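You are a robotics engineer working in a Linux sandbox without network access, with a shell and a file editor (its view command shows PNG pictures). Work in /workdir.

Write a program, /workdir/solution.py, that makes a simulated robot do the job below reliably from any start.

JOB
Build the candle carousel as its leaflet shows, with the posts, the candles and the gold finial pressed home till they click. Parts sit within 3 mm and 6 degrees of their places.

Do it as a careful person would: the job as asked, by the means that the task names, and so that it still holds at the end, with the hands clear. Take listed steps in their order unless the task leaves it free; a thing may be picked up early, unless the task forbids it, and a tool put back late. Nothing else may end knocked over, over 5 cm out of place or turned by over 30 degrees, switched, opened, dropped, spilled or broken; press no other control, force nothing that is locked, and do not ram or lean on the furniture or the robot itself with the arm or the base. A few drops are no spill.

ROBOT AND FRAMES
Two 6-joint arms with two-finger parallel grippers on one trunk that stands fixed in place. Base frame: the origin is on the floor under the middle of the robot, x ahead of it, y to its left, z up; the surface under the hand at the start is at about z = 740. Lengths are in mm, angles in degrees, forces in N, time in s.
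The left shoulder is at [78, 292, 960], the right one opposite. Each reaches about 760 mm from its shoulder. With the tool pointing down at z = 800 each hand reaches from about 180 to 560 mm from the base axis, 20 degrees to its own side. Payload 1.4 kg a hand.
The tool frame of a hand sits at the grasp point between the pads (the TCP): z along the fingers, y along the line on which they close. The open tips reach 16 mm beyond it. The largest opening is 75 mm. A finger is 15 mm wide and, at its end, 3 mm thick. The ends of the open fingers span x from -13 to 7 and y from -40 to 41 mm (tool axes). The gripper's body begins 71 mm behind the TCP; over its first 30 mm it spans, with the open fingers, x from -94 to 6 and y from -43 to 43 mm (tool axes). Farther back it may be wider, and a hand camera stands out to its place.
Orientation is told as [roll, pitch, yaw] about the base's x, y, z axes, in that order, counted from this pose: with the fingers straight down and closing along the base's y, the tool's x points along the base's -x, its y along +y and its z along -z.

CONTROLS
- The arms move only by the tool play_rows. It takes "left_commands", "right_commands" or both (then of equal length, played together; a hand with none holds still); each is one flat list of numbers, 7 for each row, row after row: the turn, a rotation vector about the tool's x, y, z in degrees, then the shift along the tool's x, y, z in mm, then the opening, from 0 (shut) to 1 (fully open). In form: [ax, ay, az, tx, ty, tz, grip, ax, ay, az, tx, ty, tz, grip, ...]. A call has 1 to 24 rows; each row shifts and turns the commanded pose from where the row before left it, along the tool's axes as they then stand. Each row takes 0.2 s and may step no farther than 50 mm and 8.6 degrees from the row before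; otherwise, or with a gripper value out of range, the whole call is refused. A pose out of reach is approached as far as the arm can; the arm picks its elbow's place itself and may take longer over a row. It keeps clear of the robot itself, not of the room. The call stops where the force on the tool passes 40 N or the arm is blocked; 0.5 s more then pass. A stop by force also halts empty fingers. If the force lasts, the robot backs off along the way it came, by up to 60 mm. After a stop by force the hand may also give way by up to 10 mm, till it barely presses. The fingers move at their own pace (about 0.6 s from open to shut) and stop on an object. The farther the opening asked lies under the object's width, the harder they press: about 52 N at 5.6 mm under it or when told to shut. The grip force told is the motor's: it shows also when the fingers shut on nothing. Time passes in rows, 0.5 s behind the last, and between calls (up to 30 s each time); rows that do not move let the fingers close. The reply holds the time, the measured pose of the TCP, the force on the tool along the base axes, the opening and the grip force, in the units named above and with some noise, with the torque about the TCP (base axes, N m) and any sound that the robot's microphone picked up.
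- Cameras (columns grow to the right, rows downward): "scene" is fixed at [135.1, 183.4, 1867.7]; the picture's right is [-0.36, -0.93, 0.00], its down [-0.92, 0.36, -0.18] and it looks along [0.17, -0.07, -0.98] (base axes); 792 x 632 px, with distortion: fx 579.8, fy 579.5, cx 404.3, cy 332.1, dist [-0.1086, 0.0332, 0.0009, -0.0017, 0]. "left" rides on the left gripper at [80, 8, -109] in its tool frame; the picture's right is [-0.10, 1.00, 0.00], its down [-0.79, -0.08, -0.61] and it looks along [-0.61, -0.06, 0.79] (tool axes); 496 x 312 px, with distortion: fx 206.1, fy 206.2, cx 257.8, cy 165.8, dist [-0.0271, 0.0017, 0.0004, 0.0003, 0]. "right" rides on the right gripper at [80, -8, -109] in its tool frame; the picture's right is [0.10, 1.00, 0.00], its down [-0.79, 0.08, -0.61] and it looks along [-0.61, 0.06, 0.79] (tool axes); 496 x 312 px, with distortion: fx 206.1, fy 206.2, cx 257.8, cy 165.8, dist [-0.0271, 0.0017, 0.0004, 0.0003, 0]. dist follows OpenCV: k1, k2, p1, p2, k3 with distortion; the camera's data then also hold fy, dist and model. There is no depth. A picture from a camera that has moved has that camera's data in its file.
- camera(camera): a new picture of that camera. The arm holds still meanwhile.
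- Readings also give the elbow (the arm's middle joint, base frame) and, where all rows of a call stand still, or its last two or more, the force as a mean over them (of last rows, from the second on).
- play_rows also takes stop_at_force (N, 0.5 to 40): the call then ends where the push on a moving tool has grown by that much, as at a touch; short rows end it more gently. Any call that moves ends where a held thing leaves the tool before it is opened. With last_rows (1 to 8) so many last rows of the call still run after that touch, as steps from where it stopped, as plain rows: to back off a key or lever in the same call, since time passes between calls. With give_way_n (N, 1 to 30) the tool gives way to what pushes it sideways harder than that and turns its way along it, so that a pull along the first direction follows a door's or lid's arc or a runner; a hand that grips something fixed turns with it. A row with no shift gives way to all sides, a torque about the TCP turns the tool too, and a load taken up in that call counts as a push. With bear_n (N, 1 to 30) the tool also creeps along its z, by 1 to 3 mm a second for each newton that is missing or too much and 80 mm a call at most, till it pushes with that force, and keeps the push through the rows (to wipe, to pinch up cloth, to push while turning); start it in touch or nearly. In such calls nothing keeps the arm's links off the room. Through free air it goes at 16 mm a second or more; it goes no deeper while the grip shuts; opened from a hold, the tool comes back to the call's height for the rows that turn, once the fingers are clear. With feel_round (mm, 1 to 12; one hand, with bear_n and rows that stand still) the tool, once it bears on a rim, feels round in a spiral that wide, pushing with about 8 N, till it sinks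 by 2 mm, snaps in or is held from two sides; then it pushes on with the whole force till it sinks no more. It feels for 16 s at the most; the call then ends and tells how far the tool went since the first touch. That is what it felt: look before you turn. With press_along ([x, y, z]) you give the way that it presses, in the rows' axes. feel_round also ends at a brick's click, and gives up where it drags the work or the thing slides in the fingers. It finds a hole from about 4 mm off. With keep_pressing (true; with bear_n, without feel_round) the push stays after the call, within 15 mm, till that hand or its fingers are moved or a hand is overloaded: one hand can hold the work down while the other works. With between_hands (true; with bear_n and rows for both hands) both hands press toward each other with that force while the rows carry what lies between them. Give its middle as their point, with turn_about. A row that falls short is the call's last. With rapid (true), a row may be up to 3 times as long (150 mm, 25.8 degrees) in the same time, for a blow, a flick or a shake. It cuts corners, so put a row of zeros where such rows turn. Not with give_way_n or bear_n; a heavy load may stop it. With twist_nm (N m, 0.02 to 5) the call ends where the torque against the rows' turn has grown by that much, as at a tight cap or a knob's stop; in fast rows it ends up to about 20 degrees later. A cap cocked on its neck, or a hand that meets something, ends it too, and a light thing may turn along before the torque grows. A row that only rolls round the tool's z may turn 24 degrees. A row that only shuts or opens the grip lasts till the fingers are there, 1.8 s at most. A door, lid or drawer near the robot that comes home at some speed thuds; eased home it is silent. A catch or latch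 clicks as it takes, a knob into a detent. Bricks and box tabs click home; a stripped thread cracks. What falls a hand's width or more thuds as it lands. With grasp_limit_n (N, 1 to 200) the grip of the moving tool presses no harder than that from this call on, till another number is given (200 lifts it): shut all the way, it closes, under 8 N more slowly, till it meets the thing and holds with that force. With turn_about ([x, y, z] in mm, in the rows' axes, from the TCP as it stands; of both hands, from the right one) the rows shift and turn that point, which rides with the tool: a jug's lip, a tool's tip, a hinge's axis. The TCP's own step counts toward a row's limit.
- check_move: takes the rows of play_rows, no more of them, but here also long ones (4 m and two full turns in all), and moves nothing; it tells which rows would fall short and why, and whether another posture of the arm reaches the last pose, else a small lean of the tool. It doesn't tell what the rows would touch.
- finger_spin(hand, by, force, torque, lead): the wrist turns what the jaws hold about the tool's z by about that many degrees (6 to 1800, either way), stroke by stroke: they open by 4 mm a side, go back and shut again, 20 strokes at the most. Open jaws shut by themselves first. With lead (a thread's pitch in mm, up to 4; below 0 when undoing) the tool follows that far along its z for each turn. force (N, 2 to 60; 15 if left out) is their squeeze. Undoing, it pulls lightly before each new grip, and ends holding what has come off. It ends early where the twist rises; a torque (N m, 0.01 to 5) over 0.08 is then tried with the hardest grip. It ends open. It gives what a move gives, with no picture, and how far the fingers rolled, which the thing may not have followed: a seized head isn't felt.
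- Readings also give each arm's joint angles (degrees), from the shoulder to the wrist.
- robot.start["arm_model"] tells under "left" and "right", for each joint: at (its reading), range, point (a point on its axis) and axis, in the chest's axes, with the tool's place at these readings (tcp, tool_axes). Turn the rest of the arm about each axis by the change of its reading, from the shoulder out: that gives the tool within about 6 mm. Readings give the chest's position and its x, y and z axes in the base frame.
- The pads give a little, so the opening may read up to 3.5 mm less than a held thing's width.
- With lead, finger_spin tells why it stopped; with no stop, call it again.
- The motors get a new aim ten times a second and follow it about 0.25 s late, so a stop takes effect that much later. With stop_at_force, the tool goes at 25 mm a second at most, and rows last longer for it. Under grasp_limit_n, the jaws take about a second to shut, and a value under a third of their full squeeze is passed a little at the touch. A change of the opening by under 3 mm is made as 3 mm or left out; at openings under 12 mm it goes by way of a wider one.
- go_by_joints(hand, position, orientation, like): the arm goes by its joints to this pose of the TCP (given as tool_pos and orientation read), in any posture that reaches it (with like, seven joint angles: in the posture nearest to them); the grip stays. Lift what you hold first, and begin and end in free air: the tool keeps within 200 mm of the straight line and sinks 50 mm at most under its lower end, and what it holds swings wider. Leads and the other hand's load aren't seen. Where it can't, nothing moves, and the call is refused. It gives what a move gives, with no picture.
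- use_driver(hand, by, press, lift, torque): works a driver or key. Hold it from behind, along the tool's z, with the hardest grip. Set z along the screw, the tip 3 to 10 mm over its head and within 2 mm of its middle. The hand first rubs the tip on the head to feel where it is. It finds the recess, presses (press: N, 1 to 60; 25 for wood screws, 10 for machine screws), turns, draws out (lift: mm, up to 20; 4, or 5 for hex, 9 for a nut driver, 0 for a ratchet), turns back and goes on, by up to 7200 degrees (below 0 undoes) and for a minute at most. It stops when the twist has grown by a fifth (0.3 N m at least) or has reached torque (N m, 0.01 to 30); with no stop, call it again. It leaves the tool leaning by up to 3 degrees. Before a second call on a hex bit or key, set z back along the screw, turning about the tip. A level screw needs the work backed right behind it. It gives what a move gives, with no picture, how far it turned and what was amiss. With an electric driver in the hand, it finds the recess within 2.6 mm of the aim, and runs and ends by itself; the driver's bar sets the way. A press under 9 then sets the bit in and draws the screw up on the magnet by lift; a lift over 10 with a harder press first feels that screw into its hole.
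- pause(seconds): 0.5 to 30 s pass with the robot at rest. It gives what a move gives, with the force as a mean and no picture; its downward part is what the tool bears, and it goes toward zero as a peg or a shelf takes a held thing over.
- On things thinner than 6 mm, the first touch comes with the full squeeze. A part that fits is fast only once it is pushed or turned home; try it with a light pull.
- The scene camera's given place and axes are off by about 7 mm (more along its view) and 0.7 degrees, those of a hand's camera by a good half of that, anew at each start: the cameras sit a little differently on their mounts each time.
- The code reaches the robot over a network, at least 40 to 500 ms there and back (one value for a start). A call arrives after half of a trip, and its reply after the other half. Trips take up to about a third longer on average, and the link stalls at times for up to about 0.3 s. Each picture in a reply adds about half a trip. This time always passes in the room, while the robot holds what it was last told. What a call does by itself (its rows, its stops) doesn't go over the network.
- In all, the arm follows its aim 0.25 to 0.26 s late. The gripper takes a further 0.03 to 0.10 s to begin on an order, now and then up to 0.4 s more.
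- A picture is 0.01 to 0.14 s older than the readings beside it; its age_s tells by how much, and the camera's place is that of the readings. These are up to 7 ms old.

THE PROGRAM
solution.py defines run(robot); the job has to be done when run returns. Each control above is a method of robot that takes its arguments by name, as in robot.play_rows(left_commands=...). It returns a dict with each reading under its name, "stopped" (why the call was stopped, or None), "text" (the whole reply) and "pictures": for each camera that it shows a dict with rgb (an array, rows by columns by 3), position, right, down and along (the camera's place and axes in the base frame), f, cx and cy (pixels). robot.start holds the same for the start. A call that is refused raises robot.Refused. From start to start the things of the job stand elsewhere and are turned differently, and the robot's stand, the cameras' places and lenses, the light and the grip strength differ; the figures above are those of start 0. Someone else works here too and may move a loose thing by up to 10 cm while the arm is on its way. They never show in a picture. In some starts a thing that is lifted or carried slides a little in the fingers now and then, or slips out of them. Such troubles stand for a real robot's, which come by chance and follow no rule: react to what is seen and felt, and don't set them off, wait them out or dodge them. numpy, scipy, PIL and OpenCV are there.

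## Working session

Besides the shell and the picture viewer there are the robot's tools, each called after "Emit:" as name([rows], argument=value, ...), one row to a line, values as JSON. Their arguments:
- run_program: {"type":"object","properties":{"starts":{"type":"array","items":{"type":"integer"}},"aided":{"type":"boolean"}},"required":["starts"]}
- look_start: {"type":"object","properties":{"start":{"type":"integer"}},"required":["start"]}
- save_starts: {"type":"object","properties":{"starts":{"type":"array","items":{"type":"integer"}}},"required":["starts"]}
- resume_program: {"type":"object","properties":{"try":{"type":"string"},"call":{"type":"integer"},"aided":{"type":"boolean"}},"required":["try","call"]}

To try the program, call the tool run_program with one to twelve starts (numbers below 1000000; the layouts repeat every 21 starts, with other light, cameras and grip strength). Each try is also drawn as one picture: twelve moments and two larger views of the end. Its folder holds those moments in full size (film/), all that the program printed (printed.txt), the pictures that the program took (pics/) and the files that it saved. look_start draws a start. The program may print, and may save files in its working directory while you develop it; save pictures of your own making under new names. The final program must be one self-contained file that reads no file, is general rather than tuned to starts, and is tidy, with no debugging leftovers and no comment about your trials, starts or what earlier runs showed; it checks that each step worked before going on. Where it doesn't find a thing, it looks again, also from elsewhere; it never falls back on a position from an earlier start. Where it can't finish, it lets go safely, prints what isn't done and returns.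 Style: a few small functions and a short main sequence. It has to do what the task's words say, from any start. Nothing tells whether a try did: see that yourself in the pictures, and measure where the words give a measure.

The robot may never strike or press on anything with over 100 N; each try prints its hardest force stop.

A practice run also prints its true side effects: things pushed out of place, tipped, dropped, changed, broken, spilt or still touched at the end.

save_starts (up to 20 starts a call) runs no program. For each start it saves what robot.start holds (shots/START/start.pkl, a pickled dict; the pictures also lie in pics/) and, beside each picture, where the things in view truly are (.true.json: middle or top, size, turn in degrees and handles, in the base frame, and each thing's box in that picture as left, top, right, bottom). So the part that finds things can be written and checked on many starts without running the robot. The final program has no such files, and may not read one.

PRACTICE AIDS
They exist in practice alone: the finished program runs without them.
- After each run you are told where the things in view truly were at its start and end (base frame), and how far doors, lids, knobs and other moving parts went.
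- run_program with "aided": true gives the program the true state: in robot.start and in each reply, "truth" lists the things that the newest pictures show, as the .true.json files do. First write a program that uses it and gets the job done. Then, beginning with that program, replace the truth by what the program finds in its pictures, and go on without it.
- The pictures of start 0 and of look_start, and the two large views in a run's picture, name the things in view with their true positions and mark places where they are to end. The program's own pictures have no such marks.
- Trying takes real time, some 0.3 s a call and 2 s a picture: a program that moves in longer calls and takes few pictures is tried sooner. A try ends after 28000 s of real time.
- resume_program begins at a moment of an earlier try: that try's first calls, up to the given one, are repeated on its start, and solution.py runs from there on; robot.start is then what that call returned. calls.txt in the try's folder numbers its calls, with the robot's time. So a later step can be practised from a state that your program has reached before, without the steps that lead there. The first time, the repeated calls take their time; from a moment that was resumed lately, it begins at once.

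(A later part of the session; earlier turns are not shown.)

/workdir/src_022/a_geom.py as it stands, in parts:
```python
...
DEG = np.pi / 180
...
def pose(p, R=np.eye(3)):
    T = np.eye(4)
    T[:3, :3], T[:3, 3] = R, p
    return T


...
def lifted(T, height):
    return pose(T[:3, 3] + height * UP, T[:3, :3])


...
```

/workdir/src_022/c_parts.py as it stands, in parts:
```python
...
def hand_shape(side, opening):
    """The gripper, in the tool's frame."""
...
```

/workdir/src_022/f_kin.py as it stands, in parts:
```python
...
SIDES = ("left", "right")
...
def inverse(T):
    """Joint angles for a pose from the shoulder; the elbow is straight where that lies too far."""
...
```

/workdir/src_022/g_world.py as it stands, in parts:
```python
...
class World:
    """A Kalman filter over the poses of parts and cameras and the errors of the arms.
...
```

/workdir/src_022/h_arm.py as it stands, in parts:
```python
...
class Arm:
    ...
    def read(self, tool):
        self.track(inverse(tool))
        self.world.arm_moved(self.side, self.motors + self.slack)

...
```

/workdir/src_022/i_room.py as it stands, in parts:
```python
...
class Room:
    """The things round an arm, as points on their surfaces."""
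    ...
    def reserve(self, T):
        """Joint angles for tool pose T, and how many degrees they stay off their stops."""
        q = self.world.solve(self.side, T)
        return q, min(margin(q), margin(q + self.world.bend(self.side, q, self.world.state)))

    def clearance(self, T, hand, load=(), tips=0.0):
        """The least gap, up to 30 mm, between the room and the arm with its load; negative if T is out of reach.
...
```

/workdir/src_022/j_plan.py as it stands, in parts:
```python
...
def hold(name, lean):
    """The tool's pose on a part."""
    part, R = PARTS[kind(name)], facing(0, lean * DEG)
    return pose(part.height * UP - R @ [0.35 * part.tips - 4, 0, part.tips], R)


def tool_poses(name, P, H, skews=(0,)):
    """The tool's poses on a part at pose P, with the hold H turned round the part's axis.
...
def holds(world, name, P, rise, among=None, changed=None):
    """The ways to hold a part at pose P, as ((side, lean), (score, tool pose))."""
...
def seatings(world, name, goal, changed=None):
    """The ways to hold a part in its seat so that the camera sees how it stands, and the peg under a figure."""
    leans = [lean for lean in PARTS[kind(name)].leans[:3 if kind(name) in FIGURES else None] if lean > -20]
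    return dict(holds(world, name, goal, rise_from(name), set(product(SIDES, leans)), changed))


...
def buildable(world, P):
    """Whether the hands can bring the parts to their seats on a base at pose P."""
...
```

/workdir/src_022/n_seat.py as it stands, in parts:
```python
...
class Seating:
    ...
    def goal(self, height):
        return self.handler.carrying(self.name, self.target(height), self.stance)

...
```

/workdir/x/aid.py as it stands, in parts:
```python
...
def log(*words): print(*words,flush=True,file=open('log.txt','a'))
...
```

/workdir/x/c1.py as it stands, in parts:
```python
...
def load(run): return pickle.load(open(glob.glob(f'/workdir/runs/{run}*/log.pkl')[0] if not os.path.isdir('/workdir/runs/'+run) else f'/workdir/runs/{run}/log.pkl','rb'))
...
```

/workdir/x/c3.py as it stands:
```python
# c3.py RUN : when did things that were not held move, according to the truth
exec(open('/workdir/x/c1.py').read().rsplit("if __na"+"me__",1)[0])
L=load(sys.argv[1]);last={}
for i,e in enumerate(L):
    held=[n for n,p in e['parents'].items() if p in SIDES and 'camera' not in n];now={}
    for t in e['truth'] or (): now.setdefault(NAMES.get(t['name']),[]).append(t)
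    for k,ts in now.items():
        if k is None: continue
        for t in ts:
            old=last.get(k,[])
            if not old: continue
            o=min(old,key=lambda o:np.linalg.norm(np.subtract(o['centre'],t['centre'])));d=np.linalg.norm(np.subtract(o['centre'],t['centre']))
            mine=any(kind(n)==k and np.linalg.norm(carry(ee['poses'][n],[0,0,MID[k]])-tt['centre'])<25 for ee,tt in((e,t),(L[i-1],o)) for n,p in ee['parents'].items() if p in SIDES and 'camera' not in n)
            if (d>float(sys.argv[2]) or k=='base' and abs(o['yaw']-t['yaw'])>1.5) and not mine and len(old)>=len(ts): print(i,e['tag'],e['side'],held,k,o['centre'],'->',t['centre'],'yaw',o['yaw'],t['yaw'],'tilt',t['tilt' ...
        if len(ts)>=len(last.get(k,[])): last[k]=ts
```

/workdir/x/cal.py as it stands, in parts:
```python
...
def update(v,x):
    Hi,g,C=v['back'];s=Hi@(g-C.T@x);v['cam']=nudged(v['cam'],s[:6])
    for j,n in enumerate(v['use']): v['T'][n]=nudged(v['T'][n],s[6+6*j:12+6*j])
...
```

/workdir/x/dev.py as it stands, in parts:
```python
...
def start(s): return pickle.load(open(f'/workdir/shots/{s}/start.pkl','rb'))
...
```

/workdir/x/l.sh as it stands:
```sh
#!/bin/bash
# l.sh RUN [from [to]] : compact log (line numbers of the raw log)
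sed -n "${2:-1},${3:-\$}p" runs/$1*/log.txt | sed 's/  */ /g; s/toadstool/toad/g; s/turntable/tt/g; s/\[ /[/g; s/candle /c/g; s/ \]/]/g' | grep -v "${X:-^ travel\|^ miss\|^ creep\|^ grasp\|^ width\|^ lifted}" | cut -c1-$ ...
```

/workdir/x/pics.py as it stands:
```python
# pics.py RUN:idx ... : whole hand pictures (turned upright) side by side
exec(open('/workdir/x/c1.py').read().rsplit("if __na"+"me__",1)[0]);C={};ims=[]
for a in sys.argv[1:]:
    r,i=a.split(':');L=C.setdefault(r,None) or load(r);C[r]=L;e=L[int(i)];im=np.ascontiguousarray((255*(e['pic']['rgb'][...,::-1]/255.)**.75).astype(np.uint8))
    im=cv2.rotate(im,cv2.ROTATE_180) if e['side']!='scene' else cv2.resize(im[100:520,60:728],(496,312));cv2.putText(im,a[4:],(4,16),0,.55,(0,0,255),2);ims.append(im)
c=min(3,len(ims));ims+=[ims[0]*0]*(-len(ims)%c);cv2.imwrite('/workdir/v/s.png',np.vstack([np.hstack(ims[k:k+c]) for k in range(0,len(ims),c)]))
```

```bash
cd /workdir && n=$(grep -n "^candle 2 regrip left 42" runs/022_start15/log.txt | head -1 | cut -d: -f1) && X='^ miss\|^ creep' W=200 x/l.sh 022_start15 $((n-22)) $((n+1)); echo ...; X='^ miss\|^ creep' W=200 x/l.sh 022_start15 $((n+22)) $((n+60)); python3 x/c1.py 022_start15 base,candle_2 74 88; python3 x/c3.py 022_start15 2
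```

```text
 look 69 base 0.79 3.4/1.7, tt 0.82 0.4/0.1, post 1 0.95 0.1/0.0, post 2 0.84 0.3/0.1, toad 1 0.45 0.0/0.0, tree 0.85 0.0/0.0, c2 1.00 0.0/0.0
 drop [-0.71 -0.92 7.55] tilt 0.3 F [-9. 1. 0.] t 576.7 
 sink [0.96 -0.14 4.76] tilt 0.1 F [-7. 1. 0.] t 578.5 
 sink [0.88 -0.46 0.84] tilt 0.3 F [6. -0. 0.] t 580.5 
 look 70 base 0.75 0.2/0.0, tt 0.73 0.2/0.0, post 1 0.95 0.1/0.0, post 2 0.81 0.1/0.0, toad 1 0.43 0.0/0.0, tree 0.79 0.0/0.0, c2 0.98 0.0/0.0
 in [0.4 -0.68 4.7] tilt 0.5 F [-7. 1. 0.] t 581.9 
 look 71 base 0.73 5.3/3.7, tt 0.84 0.5/0.0, post 1 0.93 0.1/0.0, post 2 0.83 0.1/0.0, toad 1 0.51 0.0/0.0, tree 0.87 0.1/0.0, c2 0.90 1.4/1.4
 seated c2 [-0.1 0.4 1.34 0.3 0.02 -0.01] clicked False True
c2 regrip left 25
 travel left 2 err [3.29 -1.34 4.71] t 596.0 
 look 72 base 0.90 5.1/5.1, tt 0.68 1.1/0.0, post 1 0.88 0.3/0.2, post 2 0.84 0.2/0.0, toad 1 0.91 0.1/0.0, toad 2 0.85 0.0/0.0, tree 0.92 0.0/0.0
TROUBLE the c2 is not where it was
 survey left 73 base 0.91, block 0.96, tt 0.70, post 1 0.81, post 2 0.80, c1 1.00, c3 0.94, toad 1 0.86, toad 2 0.83, tree 0.71
 survey scene 74 base 0.87, block 0.99, fan 0.87, bridge 0.95, finial 0.93, tt 0.82, post 1 0.84, post 2 0.71, c1 1.00, c2 0.85, c3 1.00, c4 0.97, toad 1 0.93, toad 2 0.81, tree 0.92
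c2 regrip left 25
 travel left 1 err [0.16 0.57 -0.29] t 606.2 
 look 75 base 0.93 1.1/0.2, tt 0.75 0.5/0.0, post 1 0.83 0.3/0.1, post 2 0.84 0.2/0.0, toad 1 0.89 0.1/0.0, toad 2 0.72 0.0/0.0, tree 0.84 0.0/0.0
TROUBLE the c2 is not where it was
 survey left 76 base 0.92, block 0.96, fan 0.54, tt 0.74, post 1 0.79, post 2 0.73, c1 1.00, c2 0.68, c3 0.94, toad 1 0.87, toad 2 0.89, tree 0.75
 travel left 1 err [-1.46 -1.72 -0.8] t 622.2 
 survey scene 77 base 0.88, block 0.98, fan 0.84, bridge 0.98, finial 0.93, tt 0.79, post 1 0.83, post 2 0.81, c1 1.00, c2 0.80, c3 1.00, c4 1.00, toad 1 0.96, toad 2 0.81, tree 1.00
c2 regrip left 42
 travel left 1 err [4.35 0.3 1.38] t 632.8 
...
 look 84 base 0.87 2.6/0.4, tt 0.79 0.3/0.1, post 2 0.84 0.3/0.0, toad 1 0.65 0.0/0.0, tree 0.91 0.0/0.0, c2 0.94 0.2/0.2
 grasp err [-1.72 2.78 -1.]
 grasp err [-1.1 1.14 -0.67]
 width 12.6 57.9 
 press 8 [-1.14 1.01 -3.23] tilt 0.6 F [5. -1. 8.] t 687.8 
 press 15 [-2.8 1.22 -5.51] tilt 1.0 F [3. -1. 13.] t 689.5 
 press 22 [-3.52 1.14 -9.37] tilt 1.2 F [3. -1. 18.] t 691.3 heard: snap
 look 85 base 0.82 2.0/0.6, tt 0.79 0.0/0.0, post 1 0.90 0.1/0.0, post 2 0.73 0.3/0.0, toad 1 0.70 0.0/0.0, toad 2 0.91 0.0/0.0, tree 0.84 0.1/0.0, c2 0.95 0.5/0.5
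 seated c2 [0.29 -0.6 0.3 -0.92 0.21 0.01] clicked True True
 survey scene 86 base 0.87, block 0.99, fan 0.55, bridge 0.97, finial 0.93, tt 0.79, post 1 0.87, post 2 0.83, c1 1.00, c2 0.87, c3 0.94, toad 1 0.74, toad 2 0.72, tree 0.85
c1 108 right 25 t 697.5
 travel left 1 err [-0.62 -2.14 0.79] t 710.8 
 travel right 1 err [2.43 -4.22 -0.21] t 719.3 
 look 87 block 0.92 0.3/0.0, c1 0.92 0.1/0.1
 travel right 1 err [-1.79 -0.97 -0.2] t 723.5 
 look 88 block 0.85 1.8/0.2, c1 0.93 0.2/0.1
 grasp err [-1.3 2.16 1.28]
 width 12.9 58.4 
 lifted 12.9 askew 0 
 look 89 c1 0.98 0.7/0.7
 in hand [-1.23 0.09 0.14 -0.06 -0.96 0.03]
 try c1 (0, 0) 67
 travel right 2 err [1.48 1.88 0.21] t 734.5 
 look 90 base 0.88 1.8/0.1, tt 0.77 0.4/0.1, post 1 0.84 0.5/0.2, post 2 0.94 0.1/0.0, toad 1 0.75 0.0/0.0, toad 2 0.75 0.2/0.0, tree 0.90 0.1/0.0
 hover [0.2 0.52 13.14] tilt 0.2 F [1. 1. 1.] t 738.2 
 look 91 base 0.90 0.5/0.0, tt 0.81 0.4/0.1, post 1 0.74 0.2/0.0, post 2 0.89 0.1/0.0, toad 1 0.84 0.0/0.0, toad 2 0.79 0.0/0.0, tree 0.93 0.0/0.0
 look 92 base 0.93 0.3/0.0, tt 0.82 0.2/0.0, post 1 0.77 0.1/0.0, post 2 0.89 0.1/0.0, toad 1 0.80 0.1/0.0, toad 2 0.74 0.1/0.0, tree 0.91 0.0/0.0
 drop [0.77 -0.21 10.66] tilt 0.4 F [-3. -1. 1.] t 746.4 
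 sink [0.54 -1.34 7.85] tilt 0.1 F [3. 2. 4.] t 748.6 
 sink [0.01 -0.31 -0.77] tilt 0.2 F [-3. -2. 3.] t 751.4 
 sink [-0.13 -0.85 -0.48] tilt 0.1 F [-4. -2. 1.] t 753.0 
 look 93 base 0.87 2.0/0.0, tt 0.81 0.2/0.0, post 1 0.83 0.1/0.0, post 2 0.75 0.0/0.0, toad 1 0.89 0.0/0.0, toad 2 0.73 0.0/0.0, tree 0.93 0.0/0.0
 in [0.03 -0.11 2.87] tilt 0.2 F [1. 1. 0.] t 754.5 
74 base [-8.  18.6  0.7] [513.0, 29.0, 768.0] y-98 t0 | cand [-10.8  17.5   0.8] [582.0, 78.0, 794.0] y-157 t0
75 base [11.1 17.   0.6] [513.0, 29.0, 768.0] y-98 t0 | cand [ 8.5 18.8  0.7] [582.0, 78.0, 794.0] y-157 t0
76 base [11.  17.   0.6] [513.0, 29.0, 768.0] y-98 t0 | cand [ 8.5 18.7  0.7] [582.0, 78.0, 794.0] y-157 t0
77 base [-7.8 18.8  0.6] [513.0, 29.0, 768.0] y-98 t0 | cand [-10.6  17.7   0.7] [582.0, 78.0, 794.0] y-157 t0
78 base [-12.2  29.5   0.6] [513.0, 29.0, 768.0] y-98 t0 | cand [-14.6  27.9   0.8] [582.0, 78.0, 794.0] y-157 t0
79 base [-12.1  30.3   0.6] [513.0, 29.0, 768.0] y-98 t0 | cand [-14.7  28.4   0.5] [582.0, 78.0, 794.0] y-157 t0
80 base [-11.   35.    0.6] [512.0, 30.0, 768.0] y-97 t0 | cand [-14.2  33.1  -0.3] [581.0, 79.0, 794.0] y-160 t0
81 base [ 9.9 25.9  0.6] [512.0, 30.0, 768.0] y-97 t0 | cand [ 8.5 26.4 -0.1] [581.0, 79.0, 794.0] y-160 t0
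82 base [-7.1 18.9  0.6] [512.0, 30.0, 768.0] y-97 t0 | cand [-10.4  17.8   0.1] [581.0, 79.0, 794.0] y-160 t0
83 base [-7.7 19.5  0.6] [512.0, 30.0, 768.0] y-97 t0 | cand [-10.4  18.5   0.4] [581.0, 79.0, 794.0] y-160 t0
84 base [-8.  19.   0.6] [512.0, 30.0, 768.0] y-97 t0 | cand [-10.7  18.1   0.3] [581.0, 79.0, 794.0] y-160 t0
85 base [-9.3 19.4  0.6] [512.0, 29.0, 768.0] y-97 t0 | cand [-11.7  18.    0.7] [581.0, 79.0, 793.0] y-159 t0
86 base [-8.  18.7  0.7] [512.0, 29.0, 768.0] y-97 t0 | cand [-10.4  17.    0.4] [581.0, 79.0, 793.0] y-159 t0
87 base [19.1  7.   0.7] [512.0, 29.0, 768.0] y-97 t0 | cand [17.5  9.5  0.4] [581.0, 79.0, 793.0] y-159 t0
88 base [19.2  6.9  0.7] [512.0, 29.0, 768.0] y-97 t0 | cand [17.5  9.4  0.4] [581.0, 79.0, 793.0] y-159 t0
7 look left [] base [530.0, 78.0, 768.0] -> [515.0, 60.0, 768.0] yaw -101.0 -97.0 tilt 0
10 look left [] base [515.0, 60.0, 768.0] -> [516.0, 39.0, 768.0] yaw -97.0 -98.0 tilt 0
13 look left ['turntable'] turntable [475.0, 316.0, 829.0] -> [473.0, 315.0, 834.0] yaw 86.0 83.0 tilt 0
15 look left ['turntable'] base [516.0, 39.0, 768.0] -> [513.0, 29.0, 768.0] yaw -98.0 -98.0 tilt 0
36 look left ['toadstool 1'] toadstool [483.0, 17.0, 797.0] -> [482.0, 19.0, 797.0] yaw -160.0 -164.0 tilt 0
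45 look right [] toadstool [483.0, 18.0, 797.0] -> [484.0, 16.0, 797.0] yaw -161.0 -158.0 tilt 0
49 look right ['post 2'] post [580.0, -247.0, 818.0] -> [578.0, -246.0, 847.0] yaw -106.0 -106.0 tilt 1
49 look right ['post 2'] candle [523.0, -230.0, 778.0] -> [521.0, -229.0, 778.0] yaw -106.0 -107.0 tilt 0
58 look right ['post 1'] post [596.0, -190.0, 818.0] -> [597.0, -189.0, 851.0] yaw -107.0 -107.0 tilt 1
67 look left ['candle 2'] candle [556.0, -115.0, 778.0] -> [555.0, -112.0, 778.0] yaw -107.0 -108.0 tilt 0
67 look left ['candle 2'] candle [539.0, -172.0, 778.0] -> [539.0, -171.0, 813.0] yaw -107.0 -107.0 tilt 0
67 look left ['candle 2'] candle [521.0, -229.0, 778.0] -> [519.0, -227.0, 778.0] yaw -107.0 -108.0 tilt 0
67 look left ['candle 2'] block [567.0, -181.0, 751.0] -> [566.0, -179.0, 751.0] yaw -107.0 -108.0 tilt 0
89 look right ['candle 1'] candle [555.0, -112.0, 778.0] -> [554.0, -114.0, 778.0] yaw -108.0 -108.0 tilt 0
89 look right ['candle 1'] candle [519.0, -227.0, 778.0] -> [518.0, -229.0, 812.0] yaw -108.0 -106.0 tilt 0
98 look right ['candle 4'] candle [612.0, -132.0, 778.0] -> [612.0, -132.0, 810.0] yaw -108.0 -108.0 tilt 0
107 look right ['candle 3'] candle [554.0, -114.0, 778.0] -> [552.0, -115.0, 809.0] yaw -108.0 -108.0 tilt 1
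126 look right ['fan'] fan [364.0, -225.0, 752.0] -> [365.0, -225.0, 797.0] yaw -40.0 -40.0 tilt 1
```

```bash
cd /workdir && for s in 22 2 11 24; do echo "== $s"; grep -B4 "^TROUBLE the \(candle\|fingers\)" runs/022_start$s/log.txt | sed 's/  */ /g; s/toadstool/toad/g; s/turntable/tt/g; s/candle /c/g' | cut -c1-170; done; python3 x/pics.py 022_start15:72 022_start15:78 022_start15:79 022_start15:80 022_start15:81 022_start15:83
```

```text
== 22
 seated c3 [-0.08 0.31 1.77 -0.3 -0.61 -0.01] clicked False True
c3 regrip left 25
 travel left 2 err [-2.22 -1. -0.18] t 626.4 
 look 88 base 0.97 0.4/0.0, tt 0.80 0.2/0.0, post 1 0.93 0.1/0.0, post 2 0.83 0.2/0.0, toad 1 0.78 0.0/0.0, toad 2 0.62 0.0/0.0, tree 0.92 0.0/0.0
TROUBLE the c3 is not where it was
== 2
 seated c3 [ 0.08 -0.04 1.23 -0.33 -0.12 -0. ] clicked False True
c3 regrip left 15
 travel left 2 err [-1.43 0.42 -2.6 ] t 420.0 
 look 70 base 0.83 1.5/0.2, tt 0.73 0.3/0.1, post 1 0.80 0.3/0.1, post 2 0.85 0.7/0.7, toad 1 0.72 0.1/0.0, toad 2 0.81 0.0/0.0, tree 0.68 0.0/0.0
TROUBLE the c3 is not where it was
--
 survey scene 72 base 0.89, block 0.94, fan 0.94, bridge 0.98, tt 0.56, post 2 0.52, c1 0.78, c2 0.71, c4 0.78, toad 1 0.96, toad 2 0.96, tree 0.79
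c3 regrip left 25
 travel left 1 err [-1.47 -0.53 -0. ] t 429.4 
 look 73 base 0.87 0.8/0.2, tt 0.75 0.2/0.1, post 1 0.84 0.4/0.0, post 2 0.87 0.1/0.1, toad 1 0.67 0.1/0.0, toad 2 0.68 0.1/0.0, tree 0.85 0.0/0.0
TROUBLE the c3 is not where it was
== 11
c1 regrip left 25
 travel right 1 err [ 1.9 -1.82 2.96] t 472.0 
 travel left 1 err [3.95 0.37 1.92] t 480.1 
 look 73 base 0.94 0.4/0.0, tt 0.71 0.2/0.1, post 1 0.90 0.3/0.3, post 2 0.88 0.2/0.0, toad 1 0.83 0.0/0.0, toad 2 0.66 0.1/0.0, tree 0.92 0.1/0.0
TROUBLE the c1 is not where it was
--
 survey scene 75 base 0.93, block 0.99, fan 0.95, bridge 0.98, finial 0.91, tt 0.54, post 1 0.61, post 2 0.60, c1 0.55, c2 0.55, c3 0.51, c4 0.48, toad 1 0.72, toad 2 0.6
c1 regrip left 15
 travel left 1 err [ 0.17 -0.54 2.82] t 489.1 
 look 76 base 0.85 1.4/0.0, tt 0.70 0.2/0.0, post 1 0.88 0.2/0.1, post 2 0.84 0.1/0.0, toad 1 0.74 0.0/0.0, toad 2 0.67 0.0/0.0, tree 0.86 0.0/0.0
TROUBLE the c1 is not where it was
== 24
 look 89 block 0.98 0.8/0.2, c3 0.96 0.1/0.1
 grasp err [8.91 2.03 2.55]
 grasp err [10.01 2.19 2.24]
 grasp err [6.65 1.4 1.51]
TROUBLE the fingers did not get round the c3
```

View /workdir/v/s.png

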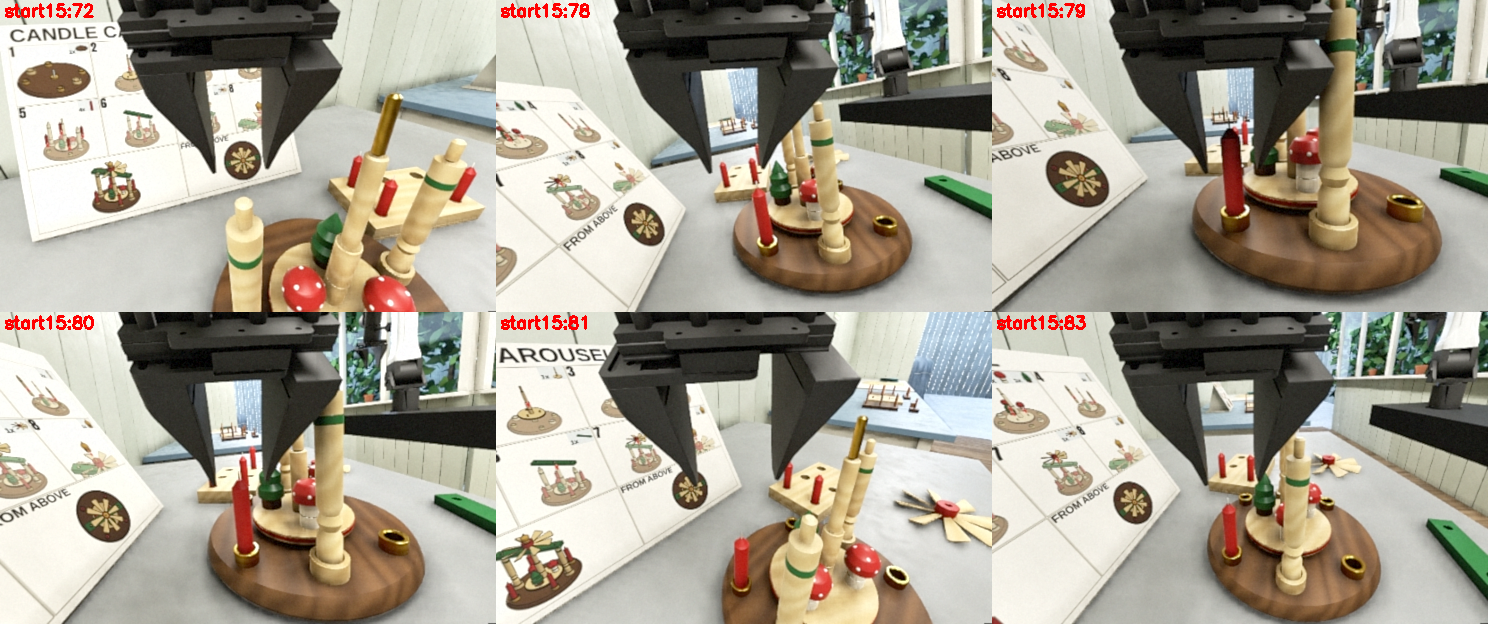

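```bash
cd /workdir && cat > x/c7.py <<'EOF'
# c7.py RUNPREFIX : large innovations with posture
exec(open('/workdir/x/c1.py').read().rsplit("if __na"+"me__",1)[0]);import re
rows=[]
for d in sorted(glob.glob(f'/workdir/runs/{sys.argv[1]}*')):
    L=pickle.load(open(d+'/log.pkl','rb'))
    for l in open(d+'/log.txt'):
        m=re.match(r' +look (\d+) ([a-z]+(?: \d)?) ([\d.]+) ([\d.]+)/([\d.]+)',l)
        if m and float(m[3])>.45:
            e=L[int(m[1])];W,A,_=pickle.loads(e['before']);q=W['joints'][e['side']]/DEG
            if W['parent'].get(m[2],'') is None: rows.append((float(m[4]),float(m[5]),d[-7:],int(m[1]),e['side'][0],m[2],q.round()))
rows.sort(key=lambda r:-r[0])
for r in [r for r in rows if r[3]>12][:22]: print(*r)
Q=np.array([r[-1] for r in rows if r[3]>12]);I=np.array([r[0] for r in rows if r[3]>12])
for j in (4,5):
    for lo,hi in ((0,10),(10,20),(20,35),(35,50),(50,120)):
        k=(abs(Q[:,j])>=lo)&(abs(Q[:,j])<hi)
        if k.any(): print('q',j,lo,hi,k.sum(),np.percentile(I[k],[50,90,98]))
EOF
python3 x/c7.py 022
```

```text
14.0 12.6 start15 78 l base [ -9.  62. -56. -25. -42. -83.]
13.8 0.6 start15 23 r toadstool 2 [ 65.  34.  10. -95.   2.  -1.]
11.4 1.1 start14 14 r toadstool 2 [ 71.  41.  -1. -88.   2.  -2.]
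9.9 8.9 start15 15 l base [-28.  24.  -2. -68.  -1.  -2.]
8.7 7.4 start15 14 l base [-30.  35. -24. -48.   3.  -4.]
8.6 7.7 start15 133 l finial [-26.  32.  14. -37.  23. -59.]
7.8 0.3 start21 52 r block [ 22.  29.  -2. -62.  -1.   0.]
7.4 0.6 start22 22 r tree [ 66.  32.  14. -95.   4.   6.]
6.4 0.4 start24 14 r toadstool 1 [ 73.  47. -11. -82.  -0.  -5.]
6.2 0.4 start29 17 r toadstool 2 [ 59.  30.  20. -93.   2.   2.]
5.3 3.7 start15 71 l base [-13.  60. -50. -31. -51. -74.]
5.1 0.3 start11 13 r toadstool 1 [ 67.  27.  24. -96.   3.   3.]
5.1 0.3 start15 34 l base [-21.  35.   5. -79. -34. -43.]
5.1 5.1 start15 72 l base [-24.  48. -37. -43.  -0.   0.]
5.0 0.7 start17 14 l turntable [ -9.  15.  23. -87.  -0.  -1.]
4.8 0.5 start26 22 r tree [ 68.  24.  27. -95.   3.   2.]
4.4 0.3 start13 21 r toadstool 1 [ 64.  39.   3. -91.   5.   5.]
3.8 3.2 start15 80 l base [-13.  67. -59. -26. -42. -77.]
3.8 3.4 start21 109 l fan [-53.  33.   6. -73. -15. -20.]
3.7 3.1 start15 32 l toadstool 1 [  21.   28.   44. -123.    5.    3.]
3.6 2.6 start15 83 l base [-14.  52. -42. -30. -30. -66.]
3.6 3.3 _start2 128 l finial [  2.  27.  15. -33.   4. -13.]
q 4 0 10 569 [0.7  1.8  4.66]
q 4 10 20 170 [0.65 1.5  2.92]
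q 4 20 35 178 [0.7  1.7  2.74]
q 4 35 50 111 [0.8  2.   3.26]
q 4 50 120 36 [0.9  2.45 3.97]
q 5 0 10 463 [0.7  1.9  5.08]
q 5 10 20 171 [0.7  1.7  2.92]
q 5 20 35 135 [0.8  1.5  2.13]
q 5 35 50 77 [0.7  1.64 2.74]
q 5 50 120 218 [0.8  2.   3.53]
```

```bash
cd /workdir && n=$(grep -n "^toadstool" runs/022_start15/log.txt | head -1 | cut -d: -f1) && X='^ miss\|^ creep\|^ search\|^ grasp\|^ width' W=150 x/l.sh 022_start15 1 $n | tail -42; python3 x/c1.py 022_start15 base,turntable 1 20 | cut -c1-150
```

```text
 look 6 base 0.87 1.0/0.2
 dragged [3.66 -0.39 0.32 0.23 -0.42 0.24] [6.3, -1.2, 0.2] 5.4
 look 7 base 0.84 1.6/0.5
move base [0. -20. 0. 0. 0. 0.]
 travel left 1 err [0.49 -0.15 -1.44] t 115.0 
 look 8 base 0.88 1.0/0.1
 travel left 1 err [-1.3 0.65 0.58] t 119.1 
 look 9 base 0.79 2.8/0.4
 dragged [2.32 -1.7 0.19 -0.22 -0.33 -0.11] [-5.8, 5.3, -3.3] 5.4
 look 10 base 0.86 1.8/0.6
tt 109 left 30 t 131.3
 travel left 2 err [0.93 -0.49 0.03] t 140.4 
 look 11 tt 0.80 1.1/0.7
 travel left 1 err [0.62 0.1 -0.62] t 145.0 
 look 12 tt 0.78 1.1/0.5
 lifted 10.5 askew 0 
 look 13 tt 0.42 0.0/0.0
 find hold 0.44 0.44 [0. 0. 0.]
 in hand [0. -0. 0. -0. 0. -0.]
 try tt (0, 0) 74
 travel left 2 err [10.98 18.21 4.26] t 158.5 
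 look 14 base 0.74 8.7/7.4, tt 0.45 23.2/23.2
 hover [-9.09 44.2 30.29] tilt 5.6 F [4. 0. 1.] t 168.6 
 look 15 base 0.73 9.9/8.9, tt 0.65 9.7/9.7
 MISS [-8.36 53.97 20.32] tilt 5.4 F [4. 0. 1.] t 168.6 
 look 16 base 0.85 2.3/1.2, tt 0.69 2.8/2.8
 try tt (0, 0) 74
 travel left 1 err [-0.38 0.58 -3.15] t 175.1 
 look 17 base 0.78 2.6/1.0, tt 0.69 0.9/0.9
 hover [-0.99 -1.06 38.4] tilt 0.1 F [3. -1. -0.] t 178.6 
 look 18 base 0.82 2.5/0.7, tt 0.70 0.5/0.5
 look 19 base 0.82 0.7/0.2, tt 0.70 0.2/0.2
 drop [-1.3 -0.14 25.05] tilt 0.6 F [-1. 0. -1.] t 188.3 
 sink [-1.76 1.26 22.48] tilt 0.3 F [4. -3. 0.] t 191.0 
 sink [0.78 2.4 -1.83] tilt 0.2 F [3. -1. 2.] t 194.3 
 look 20 base 0.91 2.3/0.1, tt 0.75 1.5/1.5
 in [-0.35 -0.1 1.67] tilt 0.7 F [-2. 1. -1.] t 195.7 
 spin of tt 0 0.00 next 0.00
 look 21 base 0.93 1.0/0.2, tt 0.85 0.5/0.4
 seated tt [-0.43 0.36 0.35 0.07 0.27 0.] clicked False True
 survey scene 22 base 0.89, block 0.99, fan 0.87, bridge 0.98, toad 1 0.95, toad 2 0.94, tree 0.86, finial 0.88, tt 0.85, post 1 0.86, post 2 0.93, c1
toad 2 111 right 46 t 202.8
1 base [-6.2 24.4  0. ] [530.0, 78.0, 768.0] y-101 t0 | turn [-5.7 19.   0.2] [475.0, 316.0, 829.0] y86 t0
2 base [19.4 14.6  0.2] [530.0, 78.0, 768.0] y-101 t0 | turn [13.  11.2  0.1] [475.0, 316.0, 829.0] y86 t0
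3 base [16.7  3.2  0.1] [530.0, 78.0, 768.0] y-101 t0 | turn [10.1  4.1  0.2] [475.0, 316.0, 829.0] y86 t0
4 base [-7.3 18.5  0.1] [530.0, 78.0, 768.0] y-101 t0 | turn [-6.6 10.6  0.2] [475.0, 316.0, 829.0] y86 t0
5 base [13.  13.9  0. ] [530.0, 78.0, 768.0] y-101 t0 | turn [ 6.4 10.3  0.1] [475.0, 316.0, 829.0] y86 t0
6 base [12.8 13.8  0. ] [530.0, 78.0, 768.0] y-101 t0 | turn [ 6.2 10.2  0.1] [475.0, 316.0, 829.0] y86 t0
7 base [12.8 12.2  0.4] [515.0, 60.0, 768.0] y-97 t0 | turn [6.5 9.3 0.1] [475.0, 316.0, 829.0] y86 t0
8 base [12.7 12.4  0.4] [515.0, 60.0, 768.0] y-97 t0 | turn [6.3 9.2 0.1] [475.0, 316.0, 829.0] y86 t0
9 base [12.7 12.8  0.3] [515.0, 60.0, 768.0] y-97 t0 | turn [6.3 8.8 0.1] [475.0, 316.0, 829.0] y86 t0
10 base [14.8 12.   0.4] [516.0, 39.0, 768.0] y-98 t0 | turn [5.9 8.8 0.1] [475.0, 316.0, 829.0] y86 t0
11 base [17.2  9.3  0.5] [516.0, 39.0, 768.0] y-98 t0 | turn [6.8 7.6 0.2] [475.0, 316.0, 829.0] y86 t0
12 base [17.6  9.4  0.5] [516.0, 39.0, 768.0] y-98 t0 | turn [6.4 7.9 0.2] [475.0, 316.0, 829.0] y86 t0
13 base [17.6  9.4  0.5] [516.0, 39.0, 768.0] y-98 t0 | turn [ 8.   8.9 35.1] [473.0, 315.0, 834.0] y83 t0
14 base [9.5 9.1 0.5] [516.0, 39.0, 768.0] y-98 t0 | turn [10.   7.7  8.9] [532.0, 74.0, 883.0] y52 t11
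15 base [ 9.1 10.7  0.5] [513.0, 29.0, 768.0] y-98 t0 | turn [10.5 10.1 -0.1] [527.0, 74.0, 875.0] y52 t6
16 base [ 8.7 11.8  0.5] [513.0, 29.0, 768.0] y-98 t0 | turn [ 8.8 12.  -1. ] [527.0, 73.0, 901.0] y52 t5
17 base [ 7.5 13.4  0.5] [513.0, 29.0, 768.0] y-98 t0 | turn [ 8.6 14.8 -2.5] [510.0, 27.0, 909.0] y48 t0
18 base [ 7.5 14.2  0.5] [513.0, 29.0, 768.0] y-98 t0 | turn [ 7.7 14.2 -1.4] [510.0, 27.0, 895.0] y48 t0
19 base [ 7.8 14.2  0.5] [513.0, 29.0, 768.0] y-98 t0 | turn [ 7.3 14.6 -1.1] [514.0, 27.0, 894.0] y49 t1
20 base [ 7.5 14.4  0.5] [513.0, 29.0, 768.0] y-98 t0 | turn [ 6.6 15.1 -0.4] [514.0, 28.0, 857.0] y48 t1
```

```bash
cd /workdir && cat > x/t8.py <<'EOF'
exec(open('/workdir/x/c1.py').read().rsplit("if __na"+"me__",1)[0]);exec(open('/workdir/x/aid.py').read())
def world_at(run,i,s):
    e=load(run)[i];W=World(start(s));Wv,A,rest=pickle.loads(e['before']);vars(W).update(Wv);return W
if __name__=='__main__':
    W=world_at('022_start22',121,22);goal=W.pose('base')@pose([0,0,150]);print(goal[:3,3],W.pose('bridge')[:3,3])
    print('seat',{k:round(v[0]) for k,v in seatings(W,'bridge',goal).items()});print('pick',{k:round(v[0]) for k,v in holds(W,'bridge',W.pose('bridge'),64)})
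    for side in SIDES:
        room=Room(W,side,goal[0,3]+35,changed={'bridge':goal})
        for lean in (25,35,42,48,55):
            for T in tool_poses('bridge',goal,hold('bridge',lean)):
                q,r=room.reserve(T);q2,r2=room.reserve(lifted(T,76))
                if r>-15: print(side,lean,(q/DEG).round(),'%.0f'%r,(q2/DEG).round(),'%.0f'%r2,'clear %.1f %.1f'%(room.clearance(T,hand_shape(side,48)),room.clearance(lifted(T,64),hand_shape(side,48))))
    for i in (4,):
        W=world_at('022_start22',i,22);print(buildable(W,W.pose('base')),W.pose('base')[:3,3],{k:round(v[0]) for k,v in seatings(W,'bridge',W.pose('base')@pose([0,0,150])).items()})
    W=world_at('022_start22',121,22);print([(s,(W.state[W.rows[s+' offsets']]/DEG).round(1)) for s in SIDES])
    W=world_at('022_start22',4,22);print([(s,(W.state[W.rows[s+' offsets']]/DEG).round(1)) for s in SIDES])
EOF
python3 x/t8.py;  n=$(grep -n "did not get round" runs/022_start24/log.txt | head -1 | cut -d: -f1) && X='^ miss\|^ creep' W=200 x/l.sh 022_start24 $((n-9)) $((n+10))
```

```text
[498.95  99.41 890.44] [287.18  82.24 740.15]
seat {}
pick {('left', 25): 68, ('left', 35): 67, ('left', 15): 68, ('left', 0): 68, ('left', 42): 67, ('left', -15): 68, ('right', 25): 67, ('right', 35): 67, ('right', 15): 68, ('right', 0): 68, ('right', 42): 66}
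left 25 [-17.  51. -43. -15. -27. -61.] 12 [-17.  59. -75.  10. -27. -61.] -45 clear 10.0 -143.7
left 35 [-14.  45. -31. -24. -37. -63.] 22 [-14.  52. -61.  -1. -37. -63.] -20 clear 10.0 -106.6
left 42 [-12.  43. -24. -30. -44. -64.] 28 [-12.  45. -46. -11. -44. -64.] 4 clear 10.0 20.1
left 48 [-10.  41. -19. -35. -50. -64.] 33 [-10.  42. -38. -17. -50. -64.] 15 clear 10.0 20.1
left 55 [ -8.  40. -14. -41. -57. -64.] 31 [ -8.  39. -30. -24. -57. -64.] 22 clear 10.0 20.1
right 48 [ 35.  59. -52. -40.  41.  52.] 14 [ 35.  64. -77. -20.  41.  52.] -20 clear 10.0 -118.6
right 55 [ 33.  53. -37. -55.  47.  50.] 29 [ 33.  59. -64. -32.  47.  50.] 2 clear 10.0 20.1
True [492.7  101.9  739.93] {('left', 42): 53}
[('left', array([-1.4,  0.8, -1.1, -2.9,  3.9, -3.2])), ('right', array([-0. ,  0. ,  0.4,  3.4, -0.6, -3.3]))]
[('left', array([-0.6, -0.5, -0.2, -2.3,  3.3, -3.7])), ('right', array([-0.4,  0.1,  0.1,  3.5, -0.5, -2.7]))]
c3 93 left 52 t 557.1
 travel right 1 err [2.45 1.55 -1.61] t 568.2 
 travel left 2 err [2.39 -2.61 6.52] t 578.8 
 look 88 block 0.99 0.6/0.1, c3 0.98 0.3/0.2
 travel left 1 err [2.27 -3.17 8.] t 583.7 
 look 89 block 0.98 0.8/0.2, c3 0.96 0.1/0.1
 grasp err [8.91 2.03 2.55]
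 grasp err [10.01 2.19 2.24]
 grasp err [6.65 1.4 1.51]
TROUBLE the fingers did not get round the c3
 survey left 90 block 0.97, c1 0.98, c2 0.98, c3 0.97
 survey scene 91 base 0.92, block 0.92, fan 0.96, bridge 0.90, finial 0.76, tt 0.57, post 1 0.49, post 2 0.51, c4 0.68, toad 1 0.77, toad 2 0.74, tree 0.90
 survey scene 92 base 0.91, block 0.92, fan 0.95, bridge 0.94, finial 0.74, tt 0.55, post 1 0.54, post 2 0.52, c4 0.61, toad 1 0.77, toad 2 0.74, tree 0.90
c3 92 left 60 t 590.7
 travel left 2 err [0.48 -1.3 -1.54] t 598.4 
 look 93 block 0.98 2.4/0.1, c3 0.94 0.1/0.0
 travel left 1 err [0.93 -4.33 7.04] t 603.0 
 look 94 block 0.99 0.9/0.1, c3 0.98 0.1/0.1
 grasp err [7.82 3.96 1.66]
 grasp err [5.77 3.38 1.19]
```

```bash
cd /workdir && cat > x/t9.py <<'EOF'
exec(open('/workdir/x/c1.py').read().rsplit("if __na"+"me__",1)[0])
L=load(sys.argv[1])
for i in map(int,sys.argv[2:]):
    e=L[i];W,A,_=pickle.loads(e['before']);a=A[e['side']];print(i,(a['motors']/DEG).round(1),'aim-m',((inverse(a['aim'])-a['motors'])/DEG).round(2),'way',a['way'],'lag',(a['lag'][1:4]/DEG).round(2).tolist())
EOF
python3 x/t9.py 022_start24 88 89 90 93 94 95; n=$(grep -n "did not get round" runs/022_start24/log.txt | head -1 | cut -d: -f1) && X='^ miss\|^ creep' W=200 x/l.sh 022_start24 $((n+10)) $((n+26)); python3 x/c1.py 022_start24 block,candle_3 87 95;  python3 x/pics.py 022_start24:88 022_start24:89 022_start24:94
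```

```text
88 [-53.6  47.6 -13.2 -79.9  26.1  23.9] aim-m [-0.11 -0.09  2.18 -1.28  0.08  0.37] way [-1.  1.  1. -1.  1.  1.] lag [[0.7, -0.09, -0.43], [0.58, 0.19, -0.01], [0.62, -0.01, -0.11]]
89 [-49.4  68.7 -40.8 -74.8  22.8  20.8] aim-m [ 0.26 -0.32  1.8  -0.8  -0.19 -0.27] way [ 1.  1. -1.  1. -1. -1.] lag [[0.7, -0.09, -0.45], [0.58, 0.19, -0.01], [0.62, -0.01, -0.11]]
90 [-49.4  65.8 -48.1 -64.5  22.8  20.8] aim-m [ 0.08 -2.89  2.33 -0.82 -0.04 -0.03] way [ 0. -1. -1.  1.  0.  0.] lag [[0.69, -0.1, -0.41], [0.76, 0.22, 0.34], [0.69, -0.09, -0.13]]
93 [-58.2  51.  -10.7 -87.5  39.7  30.5] aim-m [-0.41 -1.83  1.85 -1.16  0.89  0.94] way [-1. -1.  1. -1.  1.  1.] lag [[0.73, -0.1, -0.45], [0.79, 0.25, 0.38], [0.72, -0.11, -0.13]]
94 [-52.4  69.2 -36.8 -82.9  35.9  26.5] aim-m [ 0.33 -0.43  1.94 -1.11 -0.51 -0.4 ] way [ 1.  1. -1.  1. -1. -1.] lag [[0.71, -0.1, -0.48], [0.79, 0.25, 0.38], [0.72, -0.11, -0.13]]
95 [-52.4  66.4 -38.2 -78.3  35.9  26.4] aim-m [ 0.07 -2.62  1.91 -0.64  0.09  0.08] way [ 0. -1. -1.  1.  0.  0.] lag [[0.77, -0.09, -0.57], [0.87, 0.29, 0.48], [0.69, -0.24, -0.15]]
 grasp err [5.77 3.38 1.19]
 grasp err [0.48 1.41 0.45]
 width 12.9 56.0 
 lifted 12.9 askew 0 
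 look 95 c3 1.00 0.8/0.8
 in hand [-0.77 -0.21 -0.24 0.04 -0.17 -0.08]
 try c3 (0, 0) 64
 travel left 3 err [1.57 1.08 5.68] t 618.2 
 look 96 base 0.69 2.0/0.1, tt 0.73 0.3/0.0, post 2 0.92 0.2/0.1, toad 1 0.66 0.0/0.0, tree 0.97 0.1/0.0, c3 0.90 0.0/0.0
 hover [3.51 0.66 17.53] tilt 1.2 F [-1. -0. 1.] t 620.7 
 look 97 base 0.70 1.1/0.1, tt 0.87 1.1/0.9, post 2 0.95 0.1/0.0, toad 1 0.80 0.2/0.0, tree 0.78 0.2/0.0, c3 0.90 0.0/0.0
 drop [1.8 0. 12.71] tilt 0.7 F [-2. -0. 2.] t 623.1 
 sink [1.1 -0.83 9.33] tilt 0.2 F [-2. 1. 3.] t 625.1 
 sink [0.53 -0.43 0.59] tilt 0.2 F [-3. -0. 3.] t 627.3 
 sink [0.83 -0.45 1.01] tilt 0.4 F [-5. 0. 1.] t 628.5 
 look 98 base 0.58 0.4/0.0, tt 0.89 0.2/0.2, post 1 0.38 0.0/0.0, post 2 0.89 0.2/0.0, toad 1 0.71 0.2/0.0, tree 0.71 0.1/0.0, c3 0.87 0.0/0.0
87 bloc [5.4 4.5 0.3] [546.0, -227.0, 751.0] y-93 t0 | cand [4.7 4.3 0.1] [520.0, -166.0, 778.0] y-93 t0
88 bloc [6.5 2.5 0.3] [546.0, -227.0, 751.0] y-93 t0 | cand [ 5.8  2.8 -0. ] [520.0, -166.0, 778.0] y-93 t0
89 bloc [6.7 2.5 0.2] [546.0, -227.0, 751.0] y-93 t0 | cand [ 5.9  2.8 -0. ] [520.0, -166.0, 778.0] y-93 t0
90 bloc [6.8 2.4 0.2] [546.0, -227.0, 751.0] y-93 t0 | cand [6.  2.7 0. ] [520.0, -166.0, 778.0] y-93 t0
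91 bloc [5.7 4.4 0.2] [546.0, -227.0, 751.0] y-93 t0 | cand [4.9 4.4 0. ] [520.0, -166.0, 778.0] y-93 t0
92 bloc [5.7 4.4 0.2] [546.0, -227.0, 751.0] y-93 t0 | cand [4.8 4.5 0. ] [520.0, -166.0, 778.0] y-93 t0
93 bloc [7.1 1.5 0.2] [546.0, -227.0, 751.0] y-93 t0 | cand [6.4 1.9 0. ] [520.0, -166.0, 778.0] y-93 t0
94 bloc [7.2 1.4 0.2] [546.0, -227.0, 751.0] y-93 t0 | cand [6.5 1.8 0.1] [520.0, -166.0, 778.0] y-93 t0
95 bloc [7.2 1.4 0.2] [546.0, -227.0, 751.0] y-93 t0 | cand [7.  1.2 1.7] [521.0, -169.0, 812.0] y-93 t0
```

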